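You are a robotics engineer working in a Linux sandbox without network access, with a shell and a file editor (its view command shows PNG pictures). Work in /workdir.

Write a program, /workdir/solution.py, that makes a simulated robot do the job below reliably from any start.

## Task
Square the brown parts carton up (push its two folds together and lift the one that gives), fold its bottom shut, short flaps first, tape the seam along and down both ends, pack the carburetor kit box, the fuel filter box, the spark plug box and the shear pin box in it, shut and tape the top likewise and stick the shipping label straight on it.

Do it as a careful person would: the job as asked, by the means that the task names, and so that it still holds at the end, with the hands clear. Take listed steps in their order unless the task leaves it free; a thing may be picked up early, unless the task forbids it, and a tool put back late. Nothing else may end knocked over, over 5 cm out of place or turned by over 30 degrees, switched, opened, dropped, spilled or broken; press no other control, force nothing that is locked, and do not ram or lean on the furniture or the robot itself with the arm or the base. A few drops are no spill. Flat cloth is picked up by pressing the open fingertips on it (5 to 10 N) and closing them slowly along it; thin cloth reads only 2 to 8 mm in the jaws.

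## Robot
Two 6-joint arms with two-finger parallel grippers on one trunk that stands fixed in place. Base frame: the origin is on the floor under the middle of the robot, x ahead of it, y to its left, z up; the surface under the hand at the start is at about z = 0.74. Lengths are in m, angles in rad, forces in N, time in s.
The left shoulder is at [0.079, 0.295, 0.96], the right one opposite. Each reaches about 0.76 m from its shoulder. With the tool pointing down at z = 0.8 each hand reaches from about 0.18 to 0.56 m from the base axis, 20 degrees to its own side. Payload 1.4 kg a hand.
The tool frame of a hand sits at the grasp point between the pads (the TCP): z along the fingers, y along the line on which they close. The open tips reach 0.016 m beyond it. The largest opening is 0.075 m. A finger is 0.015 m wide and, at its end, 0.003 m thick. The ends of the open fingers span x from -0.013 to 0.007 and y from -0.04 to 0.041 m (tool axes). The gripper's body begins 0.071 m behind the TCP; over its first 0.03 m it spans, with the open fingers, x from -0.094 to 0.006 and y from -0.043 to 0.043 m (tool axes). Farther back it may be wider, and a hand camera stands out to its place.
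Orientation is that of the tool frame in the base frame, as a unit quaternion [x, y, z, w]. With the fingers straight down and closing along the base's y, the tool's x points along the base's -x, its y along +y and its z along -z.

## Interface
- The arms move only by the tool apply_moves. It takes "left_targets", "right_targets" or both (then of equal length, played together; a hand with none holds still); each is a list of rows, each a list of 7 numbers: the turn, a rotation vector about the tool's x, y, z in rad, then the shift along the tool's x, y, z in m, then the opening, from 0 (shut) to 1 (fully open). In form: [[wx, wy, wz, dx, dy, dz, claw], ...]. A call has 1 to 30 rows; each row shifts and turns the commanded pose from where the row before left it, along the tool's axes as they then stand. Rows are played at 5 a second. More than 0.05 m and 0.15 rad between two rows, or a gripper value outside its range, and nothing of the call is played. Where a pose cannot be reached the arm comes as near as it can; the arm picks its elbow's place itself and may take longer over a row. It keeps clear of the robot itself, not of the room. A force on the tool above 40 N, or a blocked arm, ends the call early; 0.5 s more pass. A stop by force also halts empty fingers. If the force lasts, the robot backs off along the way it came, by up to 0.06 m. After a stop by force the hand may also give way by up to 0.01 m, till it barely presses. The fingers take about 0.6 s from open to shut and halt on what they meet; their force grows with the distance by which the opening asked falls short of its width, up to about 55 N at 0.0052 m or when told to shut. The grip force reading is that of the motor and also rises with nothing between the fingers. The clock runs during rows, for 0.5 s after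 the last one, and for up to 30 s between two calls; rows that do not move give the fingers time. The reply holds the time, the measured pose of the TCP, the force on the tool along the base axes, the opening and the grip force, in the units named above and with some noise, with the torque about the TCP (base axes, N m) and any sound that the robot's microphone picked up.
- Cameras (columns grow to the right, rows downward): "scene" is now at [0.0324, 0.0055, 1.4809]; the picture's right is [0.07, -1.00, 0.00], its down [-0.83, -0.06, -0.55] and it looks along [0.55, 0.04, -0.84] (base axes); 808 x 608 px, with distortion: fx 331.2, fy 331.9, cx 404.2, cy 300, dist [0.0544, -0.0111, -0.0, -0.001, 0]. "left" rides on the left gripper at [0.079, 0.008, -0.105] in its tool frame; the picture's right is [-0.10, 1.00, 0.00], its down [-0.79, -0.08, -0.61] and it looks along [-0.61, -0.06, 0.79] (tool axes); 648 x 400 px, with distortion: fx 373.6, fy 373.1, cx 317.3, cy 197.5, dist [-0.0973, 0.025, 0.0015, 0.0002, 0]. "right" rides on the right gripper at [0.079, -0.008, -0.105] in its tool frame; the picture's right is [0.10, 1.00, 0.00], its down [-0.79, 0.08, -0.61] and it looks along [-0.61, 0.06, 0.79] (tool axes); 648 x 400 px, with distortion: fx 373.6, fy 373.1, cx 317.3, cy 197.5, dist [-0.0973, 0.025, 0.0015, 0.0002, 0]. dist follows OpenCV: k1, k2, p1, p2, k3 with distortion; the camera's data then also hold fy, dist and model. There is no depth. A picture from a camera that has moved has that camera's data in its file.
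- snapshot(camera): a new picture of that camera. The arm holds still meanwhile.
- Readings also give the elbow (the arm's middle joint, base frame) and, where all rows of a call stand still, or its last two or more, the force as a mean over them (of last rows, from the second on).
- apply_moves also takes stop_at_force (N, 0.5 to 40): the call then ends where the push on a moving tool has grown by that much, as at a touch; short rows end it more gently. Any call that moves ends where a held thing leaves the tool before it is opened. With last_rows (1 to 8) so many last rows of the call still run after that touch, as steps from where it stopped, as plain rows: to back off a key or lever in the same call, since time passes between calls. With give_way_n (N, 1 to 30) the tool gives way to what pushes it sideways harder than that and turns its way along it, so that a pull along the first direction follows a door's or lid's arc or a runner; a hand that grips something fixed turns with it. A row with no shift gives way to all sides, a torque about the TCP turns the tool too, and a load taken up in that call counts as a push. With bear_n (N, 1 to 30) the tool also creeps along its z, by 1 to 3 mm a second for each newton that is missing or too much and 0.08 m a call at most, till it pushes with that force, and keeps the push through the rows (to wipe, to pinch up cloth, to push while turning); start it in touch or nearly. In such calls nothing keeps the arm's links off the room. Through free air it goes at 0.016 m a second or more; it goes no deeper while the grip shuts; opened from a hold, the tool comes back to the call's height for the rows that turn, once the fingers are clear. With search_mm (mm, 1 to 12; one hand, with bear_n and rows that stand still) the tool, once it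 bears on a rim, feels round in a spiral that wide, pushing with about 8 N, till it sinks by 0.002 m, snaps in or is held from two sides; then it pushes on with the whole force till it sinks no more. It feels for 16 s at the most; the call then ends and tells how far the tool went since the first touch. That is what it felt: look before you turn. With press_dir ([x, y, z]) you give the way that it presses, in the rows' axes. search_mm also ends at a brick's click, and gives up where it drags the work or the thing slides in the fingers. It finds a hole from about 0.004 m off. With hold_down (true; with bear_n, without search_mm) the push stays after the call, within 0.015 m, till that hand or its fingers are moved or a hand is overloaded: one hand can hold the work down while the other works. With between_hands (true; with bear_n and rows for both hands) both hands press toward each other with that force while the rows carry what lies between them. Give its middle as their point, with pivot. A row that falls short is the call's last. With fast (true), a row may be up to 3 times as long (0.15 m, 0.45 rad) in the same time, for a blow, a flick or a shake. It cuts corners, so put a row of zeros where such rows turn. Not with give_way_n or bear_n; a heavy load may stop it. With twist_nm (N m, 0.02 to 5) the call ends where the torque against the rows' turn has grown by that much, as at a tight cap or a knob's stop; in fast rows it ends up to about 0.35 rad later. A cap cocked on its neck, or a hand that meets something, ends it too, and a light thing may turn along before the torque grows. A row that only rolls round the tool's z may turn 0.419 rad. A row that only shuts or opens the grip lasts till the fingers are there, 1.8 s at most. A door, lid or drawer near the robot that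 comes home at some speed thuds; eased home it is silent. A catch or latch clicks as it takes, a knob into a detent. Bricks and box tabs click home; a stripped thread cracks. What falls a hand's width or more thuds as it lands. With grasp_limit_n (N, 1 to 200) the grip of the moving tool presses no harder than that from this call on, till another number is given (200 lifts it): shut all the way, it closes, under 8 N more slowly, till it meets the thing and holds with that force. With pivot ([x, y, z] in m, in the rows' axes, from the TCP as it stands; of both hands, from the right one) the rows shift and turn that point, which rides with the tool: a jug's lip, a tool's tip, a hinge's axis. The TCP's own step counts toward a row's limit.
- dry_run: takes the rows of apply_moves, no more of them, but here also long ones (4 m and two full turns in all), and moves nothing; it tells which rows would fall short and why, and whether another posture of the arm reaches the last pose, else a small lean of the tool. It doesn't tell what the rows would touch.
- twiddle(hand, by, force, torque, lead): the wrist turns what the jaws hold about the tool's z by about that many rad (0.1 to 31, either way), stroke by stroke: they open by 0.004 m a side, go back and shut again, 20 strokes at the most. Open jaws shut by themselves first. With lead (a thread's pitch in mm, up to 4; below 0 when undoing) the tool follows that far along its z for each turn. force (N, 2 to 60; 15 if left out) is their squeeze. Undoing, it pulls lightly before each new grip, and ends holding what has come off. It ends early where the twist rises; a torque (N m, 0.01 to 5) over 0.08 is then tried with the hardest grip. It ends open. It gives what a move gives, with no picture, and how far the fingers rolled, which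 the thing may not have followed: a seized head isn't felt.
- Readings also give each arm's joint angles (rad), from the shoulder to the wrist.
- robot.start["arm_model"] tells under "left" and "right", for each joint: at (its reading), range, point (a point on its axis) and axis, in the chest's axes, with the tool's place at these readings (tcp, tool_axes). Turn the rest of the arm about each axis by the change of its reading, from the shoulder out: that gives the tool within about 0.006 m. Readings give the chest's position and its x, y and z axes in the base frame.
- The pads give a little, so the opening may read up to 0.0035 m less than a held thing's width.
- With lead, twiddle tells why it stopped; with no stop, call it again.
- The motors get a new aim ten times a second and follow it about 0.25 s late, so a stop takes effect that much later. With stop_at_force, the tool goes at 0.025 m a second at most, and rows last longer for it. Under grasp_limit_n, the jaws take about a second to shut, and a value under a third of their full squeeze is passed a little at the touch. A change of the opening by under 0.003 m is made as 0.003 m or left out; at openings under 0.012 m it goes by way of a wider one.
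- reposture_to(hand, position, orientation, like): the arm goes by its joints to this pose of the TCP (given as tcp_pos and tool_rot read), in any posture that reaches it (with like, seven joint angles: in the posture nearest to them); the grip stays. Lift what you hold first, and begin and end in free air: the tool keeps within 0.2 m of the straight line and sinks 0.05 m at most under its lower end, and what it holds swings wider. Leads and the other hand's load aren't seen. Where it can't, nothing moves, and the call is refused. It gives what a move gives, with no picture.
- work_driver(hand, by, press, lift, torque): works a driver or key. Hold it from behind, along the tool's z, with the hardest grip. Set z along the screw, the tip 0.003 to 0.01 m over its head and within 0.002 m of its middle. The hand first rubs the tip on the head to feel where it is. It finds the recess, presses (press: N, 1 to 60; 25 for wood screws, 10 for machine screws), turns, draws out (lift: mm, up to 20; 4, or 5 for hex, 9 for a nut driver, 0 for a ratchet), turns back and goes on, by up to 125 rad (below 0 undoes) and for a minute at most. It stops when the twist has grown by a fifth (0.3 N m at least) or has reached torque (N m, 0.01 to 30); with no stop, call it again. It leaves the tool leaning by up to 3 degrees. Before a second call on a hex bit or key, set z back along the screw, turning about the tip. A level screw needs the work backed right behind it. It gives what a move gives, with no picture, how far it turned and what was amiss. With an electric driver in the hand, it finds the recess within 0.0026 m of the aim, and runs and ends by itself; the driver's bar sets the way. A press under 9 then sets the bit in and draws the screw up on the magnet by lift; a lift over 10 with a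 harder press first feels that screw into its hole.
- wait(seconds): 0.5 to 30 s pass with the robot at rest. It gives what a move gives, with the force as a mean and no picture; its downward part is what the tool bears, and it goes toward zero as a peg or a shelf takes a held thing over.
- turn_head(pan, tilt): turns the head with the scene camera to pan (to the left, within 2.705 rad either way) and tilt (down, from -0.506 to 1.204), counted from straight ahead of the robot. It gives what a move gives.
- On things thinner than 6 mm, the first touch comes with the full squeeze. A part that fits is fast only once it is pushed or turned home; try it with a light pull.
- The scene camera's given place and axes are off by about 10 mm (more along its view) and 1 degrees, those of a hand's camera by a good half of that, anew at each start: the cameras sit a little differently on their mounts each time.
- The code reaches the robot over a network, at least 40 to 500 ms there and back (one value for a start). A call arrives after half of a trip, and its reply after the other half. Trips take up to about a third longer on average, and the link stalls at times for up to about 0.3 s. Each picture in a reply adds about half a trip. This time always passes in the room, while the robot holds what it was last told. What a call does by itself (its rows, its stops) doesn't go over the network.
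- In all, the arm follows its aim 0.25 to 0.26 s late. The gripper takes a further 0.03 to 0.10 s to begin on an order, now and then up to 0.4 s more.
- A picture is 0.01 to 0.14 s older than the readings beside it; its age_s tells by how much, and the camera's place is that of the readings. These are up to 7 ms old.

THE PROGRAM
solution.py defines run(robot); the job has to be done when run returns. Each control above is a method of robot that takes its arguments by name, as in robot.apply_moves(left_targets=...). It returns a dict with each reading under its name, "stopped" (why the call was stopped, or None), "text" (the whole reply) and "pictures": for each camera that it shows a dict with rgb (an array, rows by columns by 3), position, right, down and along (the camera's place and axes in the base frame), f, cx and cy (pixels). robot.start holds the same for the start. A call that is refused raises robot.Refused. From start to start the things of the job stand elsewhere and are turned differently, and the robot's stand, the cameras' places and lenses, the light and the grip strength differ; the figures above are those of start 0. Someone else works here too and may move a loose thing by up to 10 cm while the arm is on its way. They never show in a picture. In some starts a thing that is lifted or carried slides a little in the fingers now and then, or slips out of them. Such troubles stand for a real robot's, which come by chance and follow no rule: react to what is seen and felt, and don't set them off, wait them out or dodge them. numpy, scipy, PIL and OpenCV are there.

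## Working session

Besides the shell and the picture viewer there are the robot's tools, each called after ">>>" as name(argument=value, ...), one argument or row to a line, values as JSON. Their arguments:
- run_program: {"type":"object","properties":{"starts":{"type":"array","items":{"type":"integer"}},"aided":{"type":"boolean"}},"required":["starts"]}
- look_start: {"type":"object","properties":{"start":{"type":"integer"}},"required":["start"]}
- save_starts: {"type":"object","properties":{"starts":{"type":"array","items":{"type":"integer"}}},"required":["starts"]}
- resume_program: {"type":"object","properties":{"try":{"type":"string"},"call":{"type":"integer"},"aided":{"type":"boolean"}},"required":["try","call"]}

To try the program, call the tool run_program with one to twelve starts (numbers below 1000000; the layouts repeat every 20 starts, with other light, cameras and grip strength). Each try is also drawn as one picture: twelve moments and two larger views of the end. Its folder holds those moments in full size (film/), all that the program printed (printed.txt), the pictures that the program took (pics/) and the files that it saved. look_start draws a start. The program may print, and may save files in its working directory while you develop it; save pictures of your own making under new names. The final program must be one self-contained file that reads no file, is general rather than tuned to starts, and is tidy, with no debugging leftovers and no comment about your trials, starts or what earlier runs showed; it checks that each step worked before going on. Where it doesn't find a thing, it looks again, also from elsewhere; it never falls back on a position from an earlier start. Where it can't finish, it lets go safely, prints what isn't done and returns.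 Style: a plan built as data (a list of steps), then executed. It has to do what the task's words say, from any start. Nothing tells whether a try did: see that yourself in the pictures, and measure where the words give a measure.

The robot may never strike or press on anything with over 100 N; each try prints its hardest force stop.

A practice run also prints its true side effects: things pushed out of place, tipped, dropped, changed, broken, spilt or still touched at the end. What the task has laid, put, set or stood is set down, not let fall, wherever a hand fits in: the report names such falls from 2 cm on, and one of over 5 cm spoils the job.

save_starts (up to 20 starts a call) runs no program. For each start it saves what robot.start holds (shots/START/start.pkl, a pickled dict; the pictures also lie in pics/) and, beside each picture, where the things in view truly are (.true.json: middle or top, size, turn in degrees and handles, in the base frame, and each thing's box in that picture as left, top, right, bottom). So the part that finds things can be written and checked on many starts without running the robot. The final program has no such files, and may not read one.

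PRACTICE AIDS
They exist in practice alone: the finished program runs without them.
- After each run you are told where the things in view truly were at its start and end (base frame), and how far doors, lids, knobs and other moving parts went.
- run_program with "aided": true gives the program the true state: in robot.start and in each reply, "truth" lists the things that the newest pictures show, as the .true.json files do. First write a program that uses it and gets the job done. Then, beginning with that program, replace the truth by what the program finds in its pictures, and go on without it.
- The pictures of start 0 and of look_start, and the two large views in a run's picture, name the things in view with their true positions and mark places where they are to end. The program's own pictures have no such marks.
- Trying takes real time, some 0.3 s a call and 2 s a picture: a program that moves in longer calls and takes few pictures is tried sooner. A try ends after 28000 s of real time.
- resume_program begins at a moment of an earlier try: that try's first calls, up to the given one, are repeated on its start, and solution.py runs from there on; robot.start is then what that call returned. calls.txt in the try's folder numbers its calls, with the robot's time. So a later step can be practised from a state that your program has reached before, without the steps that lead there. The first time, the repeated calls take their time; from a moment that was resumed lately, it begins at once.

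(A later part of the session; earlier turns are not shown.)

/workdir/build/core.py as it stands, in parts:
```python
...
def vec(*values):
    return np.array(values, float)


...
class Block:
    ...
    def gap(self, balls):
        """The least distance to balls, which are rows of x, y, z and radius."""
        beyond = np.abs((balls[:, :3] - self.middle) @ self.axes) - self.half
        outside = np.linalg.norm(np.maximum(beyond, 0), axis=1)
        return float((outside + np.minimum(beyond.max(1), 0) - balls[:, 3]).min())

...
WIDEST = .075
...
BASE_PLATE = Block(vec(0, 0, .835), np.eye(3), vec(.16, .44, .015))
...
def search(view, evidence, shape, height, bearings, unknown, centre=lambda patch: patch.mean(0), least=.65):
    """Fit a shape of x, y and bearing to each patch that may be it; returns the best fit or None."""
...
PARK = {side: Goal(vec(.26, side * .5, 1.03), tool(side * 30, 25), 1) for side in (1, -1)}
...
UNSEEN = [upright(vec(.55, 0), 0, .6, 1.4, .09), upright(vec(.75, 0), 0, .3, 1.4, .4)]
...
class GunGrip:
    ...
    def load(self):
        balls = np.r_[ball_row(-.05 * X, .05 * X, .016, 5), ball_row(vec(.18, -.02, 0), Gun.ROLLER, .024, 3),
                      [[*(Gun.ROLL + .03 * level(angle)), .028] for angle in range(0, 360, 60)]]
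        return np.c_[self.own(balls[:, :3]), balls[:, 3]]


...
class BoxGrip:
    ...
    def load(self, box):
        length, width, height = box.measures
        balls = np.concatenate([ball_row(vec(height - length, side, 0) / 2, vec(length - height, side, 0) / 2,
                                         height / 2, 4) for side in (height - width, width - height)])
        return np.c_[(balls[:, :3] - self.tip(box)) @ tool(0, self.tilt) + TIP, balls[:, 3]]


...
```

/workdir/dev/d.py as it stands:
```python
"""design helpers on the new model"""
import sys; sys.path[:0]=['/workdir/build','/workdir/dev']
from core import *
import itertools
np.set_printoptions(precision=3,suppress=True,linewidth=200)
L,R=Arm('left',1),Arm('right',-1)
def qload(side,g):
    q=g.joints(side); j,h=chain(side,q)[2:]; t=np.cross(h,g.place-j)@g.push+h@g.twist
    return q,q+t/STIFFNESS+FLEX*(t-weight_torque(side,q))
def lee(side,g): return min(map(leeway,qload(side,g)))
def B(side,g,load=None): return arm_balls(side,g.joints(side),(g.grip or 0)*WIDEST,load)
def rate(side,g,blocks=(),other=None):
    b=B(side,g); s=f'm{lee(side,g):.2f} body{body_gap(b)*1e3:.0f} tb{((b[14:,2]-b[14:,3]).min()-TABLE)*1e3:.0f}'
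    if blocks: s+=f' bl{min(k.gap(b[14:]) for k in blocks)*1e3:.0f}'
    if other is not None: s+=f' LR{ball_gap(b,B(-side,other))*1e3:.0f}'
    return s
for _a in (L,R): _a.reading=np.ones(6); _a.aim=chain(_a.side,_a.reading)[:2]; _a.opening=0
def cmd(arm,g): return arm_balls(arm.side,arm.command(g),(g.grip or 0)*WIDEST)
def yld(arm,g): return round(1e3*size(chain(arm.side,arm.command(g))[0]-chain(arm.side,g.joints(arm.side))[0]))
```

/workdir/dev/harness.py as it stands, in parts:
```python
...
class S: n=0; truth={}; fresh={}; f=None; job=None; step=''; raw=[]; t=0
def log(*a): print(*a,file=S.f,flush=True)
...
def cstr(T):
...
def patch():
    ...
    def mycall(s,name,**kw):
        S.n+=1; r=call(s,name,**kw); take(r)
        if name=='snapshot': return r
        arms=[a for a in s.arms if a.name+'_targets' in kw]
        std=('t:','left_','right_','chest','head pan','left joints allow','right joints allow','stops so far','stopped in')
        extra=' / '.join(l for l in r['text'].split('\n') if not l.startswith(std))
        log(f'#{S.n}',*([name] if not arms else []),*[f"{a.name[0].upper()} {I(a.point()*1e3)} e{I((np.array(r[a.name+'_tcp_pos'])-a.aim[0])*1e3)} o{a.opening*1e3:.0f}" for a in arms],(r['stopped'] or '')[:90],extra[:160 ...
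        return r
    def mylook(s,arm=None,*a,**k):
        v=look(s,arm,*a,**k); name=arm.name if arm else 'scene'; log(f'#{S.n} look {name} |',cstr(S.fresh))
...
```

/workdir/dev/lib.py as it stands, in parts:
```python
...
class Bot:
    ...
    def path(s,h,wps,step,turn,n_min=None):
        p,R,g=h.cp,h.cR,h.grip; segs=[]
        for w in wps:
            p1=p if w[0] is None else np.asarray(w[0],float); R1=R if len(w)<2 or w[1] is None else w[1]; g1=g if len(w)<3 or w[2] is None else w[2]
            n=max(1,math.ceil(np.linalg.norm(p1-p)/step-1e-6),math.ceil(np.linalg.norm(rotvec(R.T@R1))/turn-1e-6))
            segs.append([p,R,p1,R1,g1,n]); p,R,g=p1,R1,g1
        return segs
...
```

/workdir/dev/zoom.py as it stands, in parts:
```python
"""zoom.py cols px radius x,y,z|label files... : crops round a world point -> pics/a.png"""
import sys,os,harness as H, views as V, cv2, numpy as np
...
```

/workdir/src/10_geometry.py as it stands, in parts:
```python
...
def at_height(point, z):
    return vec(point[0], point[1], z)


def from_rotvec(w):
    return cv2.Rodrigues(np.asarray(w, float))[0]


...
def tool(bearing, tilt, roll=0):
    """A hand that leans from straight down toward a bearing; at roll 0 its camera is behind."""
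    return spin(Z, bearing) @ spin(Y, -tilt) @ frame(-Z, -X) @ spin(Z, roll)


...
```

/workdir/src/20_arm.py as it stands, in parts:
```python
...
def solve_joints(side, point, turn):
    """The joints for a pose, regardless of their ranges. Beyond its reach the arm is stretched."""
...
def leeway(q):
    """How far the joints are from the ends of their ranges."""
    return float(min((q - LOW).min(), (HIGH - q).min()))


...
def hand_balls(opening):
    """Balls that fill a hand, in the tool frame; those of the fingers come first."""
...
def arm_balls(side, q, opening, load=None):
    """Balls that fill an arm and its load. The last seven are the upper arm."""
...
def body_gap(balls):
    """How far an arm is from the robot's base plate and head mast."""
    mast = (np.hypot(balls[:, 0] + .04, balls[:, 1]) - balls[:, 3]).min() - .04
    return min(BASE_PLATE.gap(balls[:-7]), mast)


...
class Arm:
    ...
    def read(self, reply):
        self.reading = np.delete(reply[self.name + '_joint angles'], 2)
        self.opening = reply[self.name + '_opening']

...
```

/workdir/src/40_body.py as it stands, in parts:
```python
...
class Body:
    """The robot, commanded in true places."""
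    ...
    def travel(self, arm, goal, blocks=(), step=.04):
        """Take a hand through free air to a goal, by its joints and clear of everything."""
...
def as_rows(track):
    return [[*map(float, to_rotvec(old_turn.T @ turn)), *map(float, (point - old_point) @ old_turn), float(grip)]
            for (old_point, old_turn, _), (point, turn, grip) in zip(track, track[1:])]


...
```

```bash
cd /workdir; python3 - <<'E'
p='dev/harness.py'; s=open(p).read()
s=s.replace("""        log(f'#{S.n}',*([name]""","""        def aim(a):
            p,R=a.aim
            for row in kw[a.name+'_targets']: p,R=p+R@row[3:6],R@C.from_rotvec(row[:3])
            return p,R
        old={a:a.aim for a in arms}
        for a in arms: a.aim=aim(a)
        log(f'#{S.n}',*([name]""")
s=s.replace("""'|',cstr(S.fresh))
        return r""","""'|',cstr(S.fresh))
        for a in arms: a.aim=old[a]
        return r""")
open(p,'w').write(s)
E
dev/lg 079_start3 2 2 150 | grep ">ease"|cut -c1-130;  dev/lg 079_start3 2 2 150 | sed -n '4,13p' | sed 's/ e[-0-9,]* o[0-9]*//g'; for s in 2 5 7 10 14; do dev/lg 079_start$s 2 2 150 | grep -c ">ease"; done | xargs
```

```text
#109 look scene >find flat carton ([357,-37,740] -14.3 96 100) >ease -168m >drag [395,35,740] 20.0 788m 598m
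#123 look scene >find flat carton ([374,9,740] -2.1 95 100) >ease 26m >drag [395,35,740] 20.0 756m 635m
#135 look scene >find flat carton ([375,14,740] -1.8 95 100) >ease 34m >drag [395,35,740] 20.0 745m 662m
#147 look scene >find flat carton ([375,17,740] -1.2 95 100) >ease 30m >drag [395,35,740] 20.0 742m 678m
#163 look scene >find flat carton ([374,20,740] -620m 95 100) >ease 21m >drag [395,35,740] 20.0 737m 694m
#175 look scene >find flat carton ([374,23,740] -476m 96 100) >ease 23m >drag [395,35,740] 20.0 729m 694m
#187 look scene >find flat carton ([375,25,740] 2.7 96 100) >ease 27m >drag [395,35,740] 20.0 733m 694m
#198 look scene >find flat carton ([380,34,740] 11.4 95 100) >ease 95m >drag [395,35,740] 20.0 856m 694m
#213 look scene >find flat carton ([396,34,740] 17.6 95 100) >ease 246m
#110 L 346,7,765
#111 R 319,-83,775
#112 look scene >confirm flat carton ([1,1,0] -66m 98 68)
#113 L 376,47,743 R 334,-119,745
#114 L 372,59,748 R 341,-113,748
#115 L 371,79,747 R 364,-97,746
#116 L 372,90,747 R 375,-87,746
#117 L 372,103,747 R 398,-68,745
#118 L 371,116,747 R 419,-47,744
#119 L 370,116,746 R 424,-45,747
2 1 2 2 2
```

```bash
cd /workdir; cat > dev/track.py <<'E'
"""track.py RUN_startS name : when a thing's true pose changed"""
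import sys,glob,pickle,re,numpy as np
last=None
for f in sorted(glob.glob(f'/workdir/runs/{sys.argv[1]}/v*.pkl')):
    d=pickle.load(open(f,'rb')); t=d['truth'].get(sys.argv[2])
    if t:
        cur=np.r_[t['centre'],t['yaw']/1000]
        if last is None or abs(cur-last).max()>.002: print(f.split('/')[-1],d['step'],t['centre'],t['yaw'],t.get('tilt'),'(prev',prev if last is not None else '',')')
        last=cur; prev=f.split('/')[-1]
E
dev/py dev/track.py 079_start3 "shipping label";dev/py dev/track.py 079_start3 "label feeder"; dev/lg 079_start3 28 28 150 | head -6
```

```text
v004_scene.pkl look round [0.514, -0.214, 0.815] -105.0 0 (prev  )
v801_scene.pkl turn the carton for the label [0.548, -0.263, 0.815] -59.0 0 (prev v794_scene.pkl )
v038_right.pkl look round [0.539, -0.221, 0.777] -105.0 0 (prev  )
v806_right.pkl take the label [0.54, -0.224, 0.777] -103.0 0 (prev v773_scene.pkl )
### 079_start3
TROUBLE 2 Trouble('the flat carton cannot be brought within reach')
@ place_flat:1300 < raise_flap:1319 < carry_out:2291
TROUBLE 2 Trouble('the flat carton cannot be brought within reach')
@ place_flat:1300 < raise_flap:1319 < carry_out:2291
== 28 take the label (call 802, t 1312)
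```

```bash
cd /workdir; grep -h "out of reach" runs/079_start*/log.txt | sed 's/hand out of reach, approached as far as the arm can//; s/ e[-0-9,]* o/ o/g' | cut -c1-150; dev/lg 079_start12 19 19 150 | sed -n '/== 19/,$p' | head -4;  dev/lg 079_start5 27 27 150 | sed -n '/== 27/,$p' | head -5; dev/lg 079_start14 5 7 150 | grep ">carton"
```

```text
#377 L 507,101,784 o75 R 325,-170,779 o75  right : row 2 (row 2: the arm would meet the robot's body; short by 0.013 m and 0.0 rad) | C[414,-40,795]y-
#483 L 233,345,842 o75  left : row 8 (row 8: the arm would meet the robot's body; short by 0.033 m and 0.052 rad) | C[449,31,795]y-33t90 fbf90 lbf90 l
#493 L 232,349,843 o75  left : row 7 (row 7: the arm would meet the robot's body; short by 0.005 m and 0.0 rad) | C[449,31,795]y-33t90 fbf90 lbf90 ltf
#503 L 233,349,846 o75  left : row 7 (row 7: the arm would meet the robot's body; short by 0.006 m and 0.017 rad) | C[449,31,795]y-33t90 fbf90 lbf90 l
#378 L 538,171,990 o75  left : row 5 (row 5: the arm would meet the other arm; short by 0.027 m and 0.122 rad) | C[520,139,869]y133t90 bbf90 fbf90 lbf
#430 L 534,137,987 o74  left : row 7 (row 7: the arm would meet the other arm; short by 0.025 m and 0.105 rad) | C[471,90,868]y131t91 bbf90 fbf90 lbf9
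#482 L 540,153,989 o75  left : row 6 (row 6: the arm would meet the other arm; short by 0.019 m and 0.087 rad) | C[477,86,868]y130t90 bbf90 fbf90 lbf9
#408 L 513,100,785 o75 R 321,-178,783 o75  right : row 2 (row 2: the arm would meet the robot's body; short by 0.01 m and 0.0 rad) | C[415,-38,795]y-3
#696 R 321,-141,799 o75  right : row 13 (row 13: the arm would meet the robot's body; short by 0.004 m and 0.0 rad) | C[414,-37,795]y-36t90 bbf90 btf9
#787 R 319,-92,798 o75  right : row 14 (row 14: the arm would meet the robot's body; short by 0.015 m and 0.017 rad) | C[403,28,795]y-33t90 bbf90 btf9
#373 L 512,99,788 o75 R 325,-176,780 o75  right : row 2 (row 2: the arm would meet the robot's body; short by 0.014 m and 0.0 rad) | C[414,-44,795]y-3
#725 R 330,-154,804 o75  right : row 12 (row 12: the arm would meet the robot's body; short by 0.02 m and 0.035 rad) | C[405,-40,795]y-34t90 bbf90 btf
#735 R 329,-158,802 o75  right : row 12 (row 12: the arm would meet the robot's body; short by 0.021 m and 0.035 rad) | C[405,-40,795]y-34t90 bbf90 bt
#745 R 328,-155,802 o75  right : row 12 (row 12: the arm would meet the robot's body; short by 0.014 m and 0.017 rad) | C[405,-40,795]y-34t90 bbf90 bt
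#81 L 247,255,922 o75  left : row 11 (row 11: the arm would meet the robot's body; short by 0.003 m and 0.017 rad) | 
== 19 pack the spark plug box (call 479, t 822)
#480 look scene >carton [406,-34] -32.5 2.4 [-42.1,-19.6,6.5,-1.0] 99 (err [-4,1] 0 true -41,-36,1,1)
#481 look scene >find spark plug box ([215,339,740] 19.0 95 82)
#482 look scene >find spark plug box ([215,339,740] 18.8 95 82) >move spark plug box 250m 0 0 [330,330,740] -30
== 27 turn the carton for the label (call 722, t 1094)
#723 look scene >carton [398,-39] -33.5 516m [89.4,90.6,97.2,95.2] 98 (err [-7,1] 1 true 90,90,90,90)
#724 L 481,50,773 e232,-386,-232 o75 | C[446,25,795]y-34t90 fbf90 ftf90 lbf90 ltf90 lw88 bbf0
#725 R 330,-154,804 e63,308,-234 o75 right hand out of reach, approached as far as the arm can: row 12 (row 12: the arm would meet the robot's body; s
print: Trying to turn the carton for the label: the right hand falls short of its goal.
#183 look scene >carton [413,-35] -35.2 -2.9 [-1.9,6.0,2.3,-21.7] 99 (err [-5,-3] 0 true 0,0,0,-22)
#185 look scene >carton [413,-36] -35.6 -2.7 [-3.0,6.6,1.9,-21.2] 99 (err [-4,-3] -1 true 0,0,0,-22)
#208 look scene >carton [408,-34] -30.6 -3.9 [89.8,84.0,1.7,-27.1] 97 (err [-5,0] 0 true 81,79,-1,-26)
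#210 look scene >carton [407,-34] -31.0 -3.7 [88.2,82.1,2.0,-27.2] 97 (err [-6,0] 0 true 81,79,-1,-26)
#244 look scene >carton [435,18] -30.5 -136m [87.6,87.1,16.1,7.4] 95 (err [-9,-5] 1 true 82,79,16,4)
#249 look scene >carton [435,18] -30.3 -612m [87.1,82.9,16.0,6.4] 95 (err [-9,-5] 1 true 82,79,16,4)
#294 look scene >carton [460,87] -46.3 -1.8 [92.5,88.5,23.7,39.8] 95 (err [-12,-7] 4 true 84,86,23,34)
#299 look scene >carton [460,88] -47.4 -1.4 [93.6,88.3,23.0,37.8] 95 (err [-12,-6] 3 true 84,86,23,34)
#323 look scene >carton [456,82] -46.5 -756m [89.6,89.8,55.5,63.7] 89 (err [-9,-6] 2 true 87,87,53,53)
```

```bash
cd /workdir; cat > solution.py <<'E'
import sys; sys.path.insert(0,'/workdir/dev')
from d import *
import pickle
def run(robot):
    body=Body(robot); rng=np.random.default_rng(1); out=[]
    for a in body.arms: body.travel(a,PARK[a.side],UNSEEN)
    def rows(arm,poses): return as_rows([(*arm.aim,1)]+poses)
    def ok(side,p,T,g):
        q=solve_joints(side,p,T); return leeway(q)>.05
    n=0
    while n<700:
        arm=body.arms[n%2]; s=arm.side; g=float(rng.choice([0,1]))
        T=tool(rng.uniform(-90,60)*s,rng.uniform(0,60),rng.uniform(-110,110) if rng.random()<.6 else 0)
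        p=vec(.42,s*rng.uniform(-.15,.5),rng.uniform(.76,.9) if rng.random()<.75 else rng.uniform(.9,1.1))
        line=[p-X*d for d in np.arange(0,.33,.01)]
        if not ok(s,p,T,g): continue
        good=list(itertools.takewhile(lambda x:ok(s,x,T,g),line))
        if len(good)<8: continue
        b=arm_balls(s,solve_joints(s,good[-1],T),g*WIDEST)
        if min(body_gap(b),(np.linalg.norm(b[:-7,:3]-vec(.06,s*.3,.92),axis=1)-b[:-7,3]).min()-.06)>.02: continue
        r=robot.dry_run(**{arm.name+'_targets':rows(arm,[(at_height(p,max(p[2],.9)),T,g),(p,T,g),(good[-1],T,g)])})
        out.append((s,p,good[-1],T,g,r['text'])); n+=1
    pickle.dump(out,open('probe.pkl','wb'))
    for o in out[:3]: print(o[-1][:400])
E
```

```text
(no output)
```

>>> run_program(
  starts=[6],
)

```text
start 6: the program ran to its end; ended at 67 s after 702 calls; force stops 0; side effects: none; picture: runs/080_start6/film.png
truly, at the start (base frame, m): carburetor kit box middle [0.629, 0.15, 0.757], turned 6.0 degrees; brown parts carton inside top [0.249, -0.147, 0.818], turned -104.0 degrees; fuel filter box middle [0.513, 0.075, 0.761], turned -151.0 degrees; spark plug box middle [0.345, 0.072, 0.753], turned -134.0 degrees; shear pin box middle [0.519, 0.231, 0.755], turned -135.0 degrees; shipping label middle [0.223, -0.471, 0.815], turned -147.0 degrees; brown parts carton front top flap middle [0.384, -0.181, 0.742], turned to 0.0 degrees (shut 90.0, open 0.0); brown parts carton left top flap middle [0.387, -0.151, 0.748], turned to 0.0 degrees (shut 90.0, open 0.0); brown parts carton back top flap middle [0.348, -0.326, 0.751], turned to 0.0 degrees (shut 90.0, open 0.0); brown parts carton back wall middle [0.259, -0.304, 0.751], turned to 178.0 degrees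 (shut 90.0, open 0.0); brown parts carton left wall middle [0.302, -0.129, 0.748], turned to 2.0 degrees (shut 90.0, open 0.0); brown parts carton front bottom flap middle [0.207, -0.137, 0.742], turned to 0.0 degrees (shut 90.0, open 0.0); brown parts carton left bottom flap middle [0.218, -0.108, 0.748], turned to 0.0 degrees (shut 90.0, open 0.0); brown parts carton back bottom flap middle [0.17, -0.282, 0.751], turned to 0.0 degrees (shut 90.0, open 0.0); label feeder middle [0.238, -0.493, 0.777], turned -147.0 degrees; carton leaflet middle [0.614, -0.409, 0.873], turned -137.0 degrees
truly, at the end (base frame, m): carburetor kit box middle [0.629, 0.15, 0.757], turned 6.0 degrees; brown parts carton inside top [0.249, -0.147, 0.818], turned -104.0 degrees; fuel filter box middle [0.513, 0.075, 0.761], turned -151.0 degrees; spark plug box middle [0.345, 0.072, 0.753], turned -134.0 degrees; shear pin box middle [0.519, 0.231, 0.755], turned -135.0 degrees; shipping label middle [0.223, -0.471, 0.815], turned -147.0 degrees; label feeder middle [0.238, -0.493, 0.777], turned -147.0 degrees; red tape gun middle [0.065, -0.572, 0.769], turned -36.0 degrees; brown parts carton back wall middle [0.259, -0.304, 0.751], turned to 178.0 degrees (shut 90.0, open 0.0); brown parts carton back top flap middle [0.348, -0.326, 0.751], turned to 0.0 degrees (shut 90.0, open 0.0); brown parts carton back bottom flap middle [0.17, -0.282, 0.751], turned to 0.0 degrees (shut 90.0, open 0.0); carton leaflet middle [0.614, -0.409, 0.873], turned -137.0 degrees; brown parts carton front top flap middle [0.384, -0.181, 0.742], turned to 0.0 degrees (shut 90.0, open 0.0)
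truly, parts that move: brown parts carton front top flap turns from 90 (shut) to 0 (open) degrees: 0 at the start, 0 to 0 on the way, 0 at the end; brown parts carton left top flap turns from 90 (shut) to 0 (open) degrees: 0 at the start, 0 to 0 on the way, 0 at the end; brown parts carton back top flap turns from 90 (shut) to 0 (open) degrees: 0 at the start, 0 to 0 on the way, 0 at the end; brown parts carton back wall turns from 90 (shut) to 0 (open) degrees: 178 at the start, 178 to 178 on the way, 178 at the end; brown parts carton left wall turns from 90 (shut) to 0 (open) degrees: 2 at the start, 2 to 2 on the way, 2 at the end; brown parts carton front bottom flap turns from 90 (shut) to 0 (open) degrees: 0 at the start, 0 to 0 on the way, 0 at the end; brown parts carton left bottom flap turns from 90 (shut) to 0 (open) degrees: 0 at the start, 0 to 0 on the way, 0 at the end; brown parts carton back bottom flap turns from 90 (shut) to 0 (open) degrees: 0 at the start, 0 to 0 on the way, 0 at the end
every row is in reach
right hand would fall short: row 3 (row 3: the arm would meet the robot's body; short by 0.078 m and 0.0 rad; no clear posture reaches the last pose from here)
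left hand would fall short: row 3 (row 3: the arm would meet the robot's body; short by 0.155 m and 0.0 rad; no clear posture reaches the last pose from here)
```

```bash
cd /workdir; cat > dev/probe.py <<'E'
from d import *
import pickle,re
D=[]
for s,p,e,T,g,t in pickle.load(open('/workdir/runs/080_start6/probe.pkl','rb')):
    m=re.search(r"row 3: the arm would meet the robot's body; short by ([\d.]+)",t)
    if 'row 2' in t or 'row 1' in t: continue
    if m: D.append((s,e+X*float(m.group(1)),T,g,True))
    elif 'every row' in t: D.append((s,e,T,g,False))
E
dev/py <<'E'
from probe import *
print(len(D),sum(d[-1] for d in D))
from collections import defaultdict
G=defaultdict(list)
for s,p,T,g,hit in D:
    b=arm_balls(s,solve_joints(s,p,T),g*WIDEST)[:-7]
    pl=np.array([BASE_PLATE.gap(x[None]) for x in b]); ma=np.hypot(b[:,0]+.04,b[:,1])-b[:,3]-.04
    ba=np.hypot(np.hypot(b[:,0]-.06,b[:,1]-s*.3),np.maximum(0,b[:,2]-.96))-b[:,3]-.045
    A=np.array([pl,ma,ba]); i,k=np.unravel_index(A.argmin(),A.shape)
    G[hit,('plate','mast','base')[i],int(k)].append(A.min()*1e3)
for k in sorted(G):
    if k[0] or min(G[k])<0: print(k,len(G[k]),np.percentile(G[k],(0,25,50,75,100)).round())
print(hand_balls(0)[[12,14,16,18,19,20,21,22]])
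E
```

```text
690 628
(False, 'mast', 22) 14 [-22. -11.  -4.  -0.  17.]
(False, 'mast', 25) 5 [-12.  -4.  -0.   6.  13.]
(False, 'mast', 28) 1 [-18. -18. -18. -18. -18.]
(False, 'mast', 31) 1 [-4. -4. -4. -4. -4.]
(False, 'mast', 32) 1 [-2. -2. -2. -2. -2.]
(False, 'mast', 33) 1 [-9. -9. -9. -9. -9.]
(False, 'plate', 2) 1 [-5. -5. -5. -5. -5.]
(False, 'plate', 3) 1 [-7. -7. -7. -7. -7.]
(False, 'plate', 22) 17 [-6.  5.  8. 13. 19.]
(True, 'base', 4) 1 [22. 22. 22. 22. 22.]
(True, 'base', 8) 4 [17. 17. 20. 24. 28.]
(True, 'base', 9) 3 [23. 24. 25. 39. 52.]
(True, 'base', 16) 1 [21. 21. 21. 21. 21.]
(True, 'base', 17) 4 [14. 17. 21. 30. 48.]
(True, 'base', 19) 2 [16. 18. 19. 21. 22.]
(True, 'base', 21) 3 [3. 4. 5. 7. 9.]
(True, 'base', 22) 99 [-12.   1.  11.  20.  31.]
(True, 'base', 23) 2 [16. 20. 25. 30. 34.]
(True, 'mast', 22) 7 [-22. -21. -20. -10.  -9.]
(True, 'mast', 24) 1 [-12. -12. -12. -12. -12.]
(True, 'mast', 25) 3 [-13.  -9.  -5.  -3.  -1.]
(True, 'mast', 29) 1 [-4. -4. -4. -4. -4.]
(True, 'mast', 31) 2 [-19. -18. -18. -18. -17.]
(True, 'mast', 34) 1 [33. 33. 33. 33. 33.]
(True, 'plate', 0) 42 [-7.  5.  8. 23. 39.]
(True, 'plate', 1) 37 [-6.  5. 10. 17. 39.]
(True, 'plate', 2) 16 [ 2.  7.  8. 33. 39.]
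(True, 'plate', 3) 13 [ 2.  6.  8. 29. 37.]
(True, 'plate', 4) 17 [ 3.  8. 11. 18. 32.]
(True, 'plate', 5) 25 [ 4.  6.  9. 20. 34.]
(True, 'plate', 6) 4 [ 1.  2. 20. 37. 39.]
(True, 'plate', 7) 2 [32. 32. 33. 33. 34.]
(True, 'plate', 8) 30 [ 5.  8.  9. 10. 41.]
(True, 'plate', 9) 39 [ 3.  8. 10. 14. 42.]
(True, 'plate', 10) 7 [ 3.  5.  6.  8. 10.]
(True, 'plate', 12) 8 [ 3.  6.  8. 10. 23.]
(True, 'plate', 13) 3 [ 5.  6.  7.  9. 10.]
(True, 'plate', 14) 5 [ 0. 10. 13. 13. 28.]
(True, 'plate', 15) 5 [ 5.  8. 13. 16. 19.]
(True, 'plate', 16) 21 [-2. 20. 25. 33. 43.]
(True, 'plate', 17) 30 [-3.  8. 13. 23. 39.]
(True, 'plate', 18) 1 [7. 7. 7. 7. 7.]
(True, 'plate', 19) 5 [-8.  5.  8.  9. 16.]
(True, 'plate', 20) 1 [3. 3. 3. 3. 3.]
(True, 'plate', 21) 1 [25. 25. 25. 25. 25.]
(True, 'plate', 22) 180 [-15.  -2.   3.   9.  34.]
(True, 'plate', 23) 2 [5. 5. 6. 6. 6.]
[[-0.076 -0.012 -0.055  0.017]
 [-0.072 -0.022 -0.086  0.024]
 [-0.016 -0.022 -0.086  0.024]
 [-0.044  0.    -0.115  0.032]
 [-0.044  0.    -0.155  0.032]
 [ 0.02   0.    -0.108  0.011]
 [ 0.055  0.    -0.12   0.011]
 [ 0.088  0.    -0.12   0.019]]
```

```bash
cd /workdir; dev/py <<'E'
from probe import *
import matplotlib; matplotlib.use('Agg'); import matplotlib.pyplot as P
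f,ax=P.subplots(1,2,figsize=(12,5))
for s,p,T,g,hit in D:
    if not hit: continue
    b=arm_balls(s,solve_joints(s,p,T),g*WIDEST)[:-7]
    pl=np.array([BASE_PLATE.gap(x[None]) for x in b]); ba=np.hypot(np.hypot(b[:,0]-.06,b[:,1]-s*.3),np.maximum(0,b[:,2]-.96))-b[:,3]-.045
    A=np.array([pl,ba]); i,k=np.unravel_index(A.argmin(),A.shape)
    x=b[k]; m='o' if k==22 else 'x'
    if i==0: ax[0].scatter(x[0]-x[3],x[2],c=[A.min()*1e3],vmin=-15,vmax=40,cmap='jet',marker=m,s=14)
    c=ax[1].scatter(x[0]-x[3],x[1]*s,c=[A.min()*1e3],vmin=-15,vmax=40,cmap='jet',marker=m if i==0 else 's',s=14)
ax[0].set_xlim(.05,.24); ax[1].set_xlim(0,.24); P.colorbar(c); P.tight_layout(); P.savefig('pics/a.png',dpi=80)
E
```

```text
Traceback (most recent call last):
  File "<stdin>", line 2, in <module>
ModuleNotFoundError: No module named 'matplotlib'
```

```bash
cd /workdir; dev/py <<'E'
from probe import *
im=np.full((520,1000,3),255,np.uint8)
for s,p,T,g,hit in D:
    if not hit: continue
    b=arm_balls(s,solve_joints(s,p,T),g*WIDEST)[:-7]
    pl=np.array([BASE_PLATE.gap(x[None]) for x in b]); ba=np.hypot(np.hypot(b[:,0]-.06,b[:,1]-s*.3),np.maximum(0,b[:,2]-.96))-b[:,3]-.045
    A=np.array([pl,ba]); i,k=np.unravel_index(A.argmin(),A.shape); x=b[k]
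    c=cv2.applyColorMap(np.uint8([[np.clip((A.min()*1e3+15)/55*255,0,255)]]),cv2.COLORMAP_JET)[0,0].tolist()
    if i==0: cv2.circle(im,(int((x[0]-x[3])*2000),int((1.0-x[2])*2000)),3,c,1 if k==22 else -1)
    cv2.circle(im,(550+int((x[0]-x[3])*1800),int((.55-x[1]*s)*700)),3 if i==0 else 5,c,1 if k==22 else -1)
for z in (.8,.85,.9): cv2.putText(im,f'z{z}',(0,int((1-z)*2000)),0,.4,0); cv2.line(im,(40,int((1-z)*2000)),(480,int((1-z)*2000)),(200,200,200))
for x in (.1,.16,.2): cv2.line(im,(int(x*2000),0),(int(x*2000),520),(200,200,200)); cv2.line(im,(550+int(x*1800),0),(550+int(x*1800),520),(200,200,200)); cv2.putText(im,str(x),(int(x*2000),12),0,.4,0)
for y in (0,.3,.44): cv2.putText(im,f'y{y}',(510,int((.55-y)*700)),0,.4,0); cv2.line(im,(550,int((.55-y)*700)),(1000,int((.55-y)*700)),(200,200,200))
cv2.imwrite('pics/a.png',im)
E
```

```text
(no output)
```

View /workdir/pics/a.png

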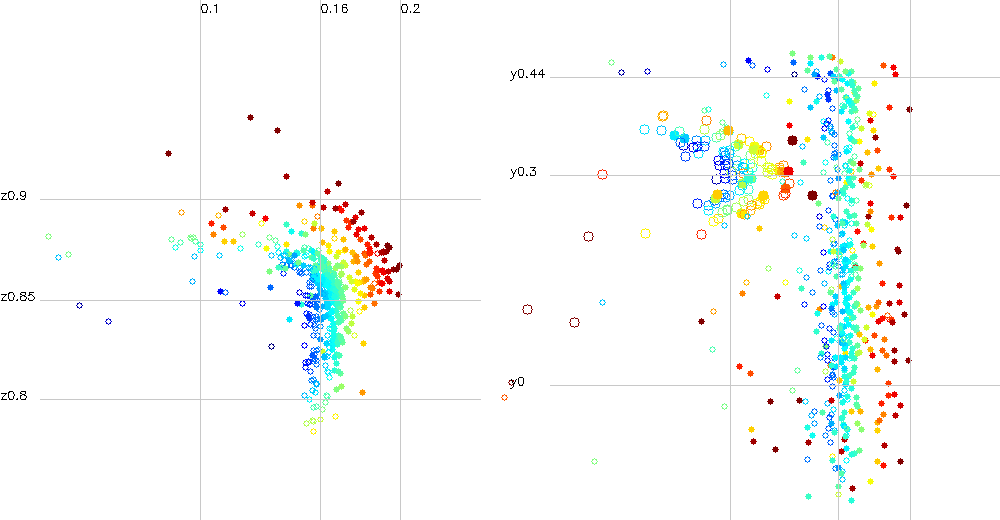

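```bash
cd /workdir; dev/py <<'E'
from probe import *
from collections import defaultdict
G=defaultdict(list)
for s,p,T,g,hit in D:
    b=arm_balls(s,solve_joints(s,p,T),WIDEST)[:-7]
    pl=np.array([BASE_PLATE.gap(x[None]) for x in b]); ma=np.hypot(b[:,0]+.04,b[:,1])-b[:,3]-.04
    ba=np.hypot(np.hypot(b[:,0]-.06,b[:,1]-s*.3),np.maximum(0,b[:,2]-.96))-b[:,3]-.05
    A=np.array([pl,ma+.015,ba]); i,k=np.unravel_index(A.argmin(),A.shape)
    if hit: G[('plate','mast','base')[i],'finger' if k<14 else int(k)].append(A.min()*1e3)
    if hit and i==2 and k==22: G['bz',int(b[k,2]*40)/40].append(A.min()*1e3)
for k in sorted(G,key=str):
    if len(G[k])>2: print(k,len(G[k]),np.percentile(G[k],(0,25,50,75,95,100)).round())
E
```

```text
('base', 'finger') 14 [12. 17. 18. 23. 24. 25.]
('base', 21) 3 [-2. -1. -0.  2.  3.  4.]
('base', 22) 97 [-17.  -4.   5.  14.  21.  26.]
('bz', 0.875) 17 [-15.  -9.  -4.  -2.   6.   7.]
('bz', 0.9) 20 [-17. -11.  -6.   7.  18.  19.]
('bz', 0.925) 28 [-6.  3.  9. 14. 19. 21.]
('bz', 0.95) 17 [-4. -0. 14. 18. 24. 24.]
('bz', 0.975) 10 [-7.  5. 12. 13. 19. 20.]
('bz', 1.0) 4 [-9. -3.  5. 12. 19. 21.]
('mast', 22) 7 [-7. -6. -5.  5.  6.  6.]
('mast', 25) 3 [ 2.  6. 10. 12. 14. 14.]
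('plate', 'finger') 295 [-6.  5.  7.  9. 12. 22.]
('plate', 14) 3 [ 0.  5. 10. 12. 13. 13.]
('plate', 15) 3 [ 5.  6.  8. 10. 12. 13.]
('plate', 16) 3 [-2. -1.  1.  6. 10. 11.]
('plate', 17) 16 [-3.  1.  8. 10. 13. 14.]
('plate', 19) 5 [-8.  5.  8.  9. 15. 16.]
('plate', 22) 165 [-15.  -2.   3.   7.  12.  20.]
```

```bash
cd /workdir; for s in 2 3 5; do dev/lg 079_start$s 21 22 250 | grep -E ">carton" | sed -n '2p;4p' | sed 's/.*>carton//' | cut -c1-110;  dev/lg 079_start$s 22 22 250 | grep -o "felt.*" | head -7 | sed 's/felt //; s/\] \[[0-9]*\] ((/ F/; s/ -*[0-9]*)).*//' | xargs; done; for s in 0 2 3 5 7 10 12 14; do echo $s $(dev/lg 079_start$s 6 6 250 | grep -o "felt [^ ]* [^ ]*" | tail -1) $(dev/lg 079_start$s 6 6 250 | grep -o "[rl]bf1[0-9][0-9]" | sort | awk '{k=substr($0,1,3); m[k]=$0} END{for(k in m) print m[k]}') $(dev/lg 079_start$s 6 6 250 | grep ">carton" | tail -1 | sed 's/.*>carton//' | cut -c1-100); done
```

```text
 [406,-37] -34.3 1.9 [89.3,88.6,1.4,1.9] 98 (err [-5,1] 1 true 83,88,0,0)
 [404,-37] -33.9 537m [91.2,91.6,52.9,52.3] 97 (err [-7,1] 1 true 89,89,53,53)
[-4.2 F5 [7.8 F5 [18.1 F5 [27.6 F5 [37.8 F5 [46.0 F5 [54.3 F5
 [396,19] -31.9 131m [90.1,90.6,3.4,1.6] 96 (err [-6,-5] 0 true 81,88,2,1)
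 [394,22] -31.5 287m [91.5,90.9,53.9,50.7] 97 (err [-6,-5] 0 true 89,89,53,53)
[-6.5 F5 [7.0 F5 [11.6 F5 [15.8 F5 [24.1 F5 [31.8 F5 [36.3 F5
 [399,-36] -35.8 462m [89.0,89.2,2.1,2.3] 97 (err [-6,2] 0 true 81,88,1,1)
 [391,-36] -32.5 1.1 [91.8,89.3,53.5,50.9] 97 (err [-7,2] -1 true 88,88,53,53)
[-3.8 F5 [8.8 F5 [17.0 F5 [25.5 F5 [34.5 F5 [41.4 F5 [45.0 F5
0 felt [144.3,134.8] [53,57] rbf148 lbf147 [404,-32] -32.7 -4.8 [95.7,91.8,2.8,-23.5] 98 (err [-6,-4] 0 true 88,87,0,-23)
2 felt [139.9,131.9] [54,61] rbf148 lbf139 [410,-36] -35.7 -2.0 [92.0,84.1,1.0,-19.9] 99 (err [-4,1] 0 true 88,82,0,-20)
3 felt [133.6,133.9] [55,64] rbf145 lbf137 [407,19] -28.4 -2.8 [94.0,86.2,2.9,-22.7] 99 (err [-3,-4] 0 true 86,81,0,-22)
5 felt [146.5,128.6] [56,57] rbf148 lbf138 [409,-30] -33.8 -3.6 [93.8,85.1,1.8,-24.6] 98 (err [-4,2] 0 true 88,82,0,-23)
7 felt [138.9,127.8] [54,57] rbf146 lbf146 [415,-41] -30.9 -685m [91.7,87.9,0.6,-21.6] 98 (err [-2,4] 1 true 88,87,0,-22)
10 felt [145.6,133.1] [56,53] rbf148 lbf146 [405,-26] -31.6 -3.0 [94.4,89.8,1.7,-24.1] 99 (err [-4,2] 0 true 89,87,0,-24)
12 felt [150.8,126.0] [56,51] rbf148 lbf151 [394,-32] -29.1 -3.5 [97.0,97.0,2.8,-27.3] 98 (err [-4,0] 0 true 89,90,-2,-26)
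14 felt [127.5,127.4] [55,57] rbf137 lbf133 [408,-34] -30.6 -3.9 [89.8,84.0,1.7,-27.1] 97 (err [-5,0] 0 true 81,79,-1,-26)
```

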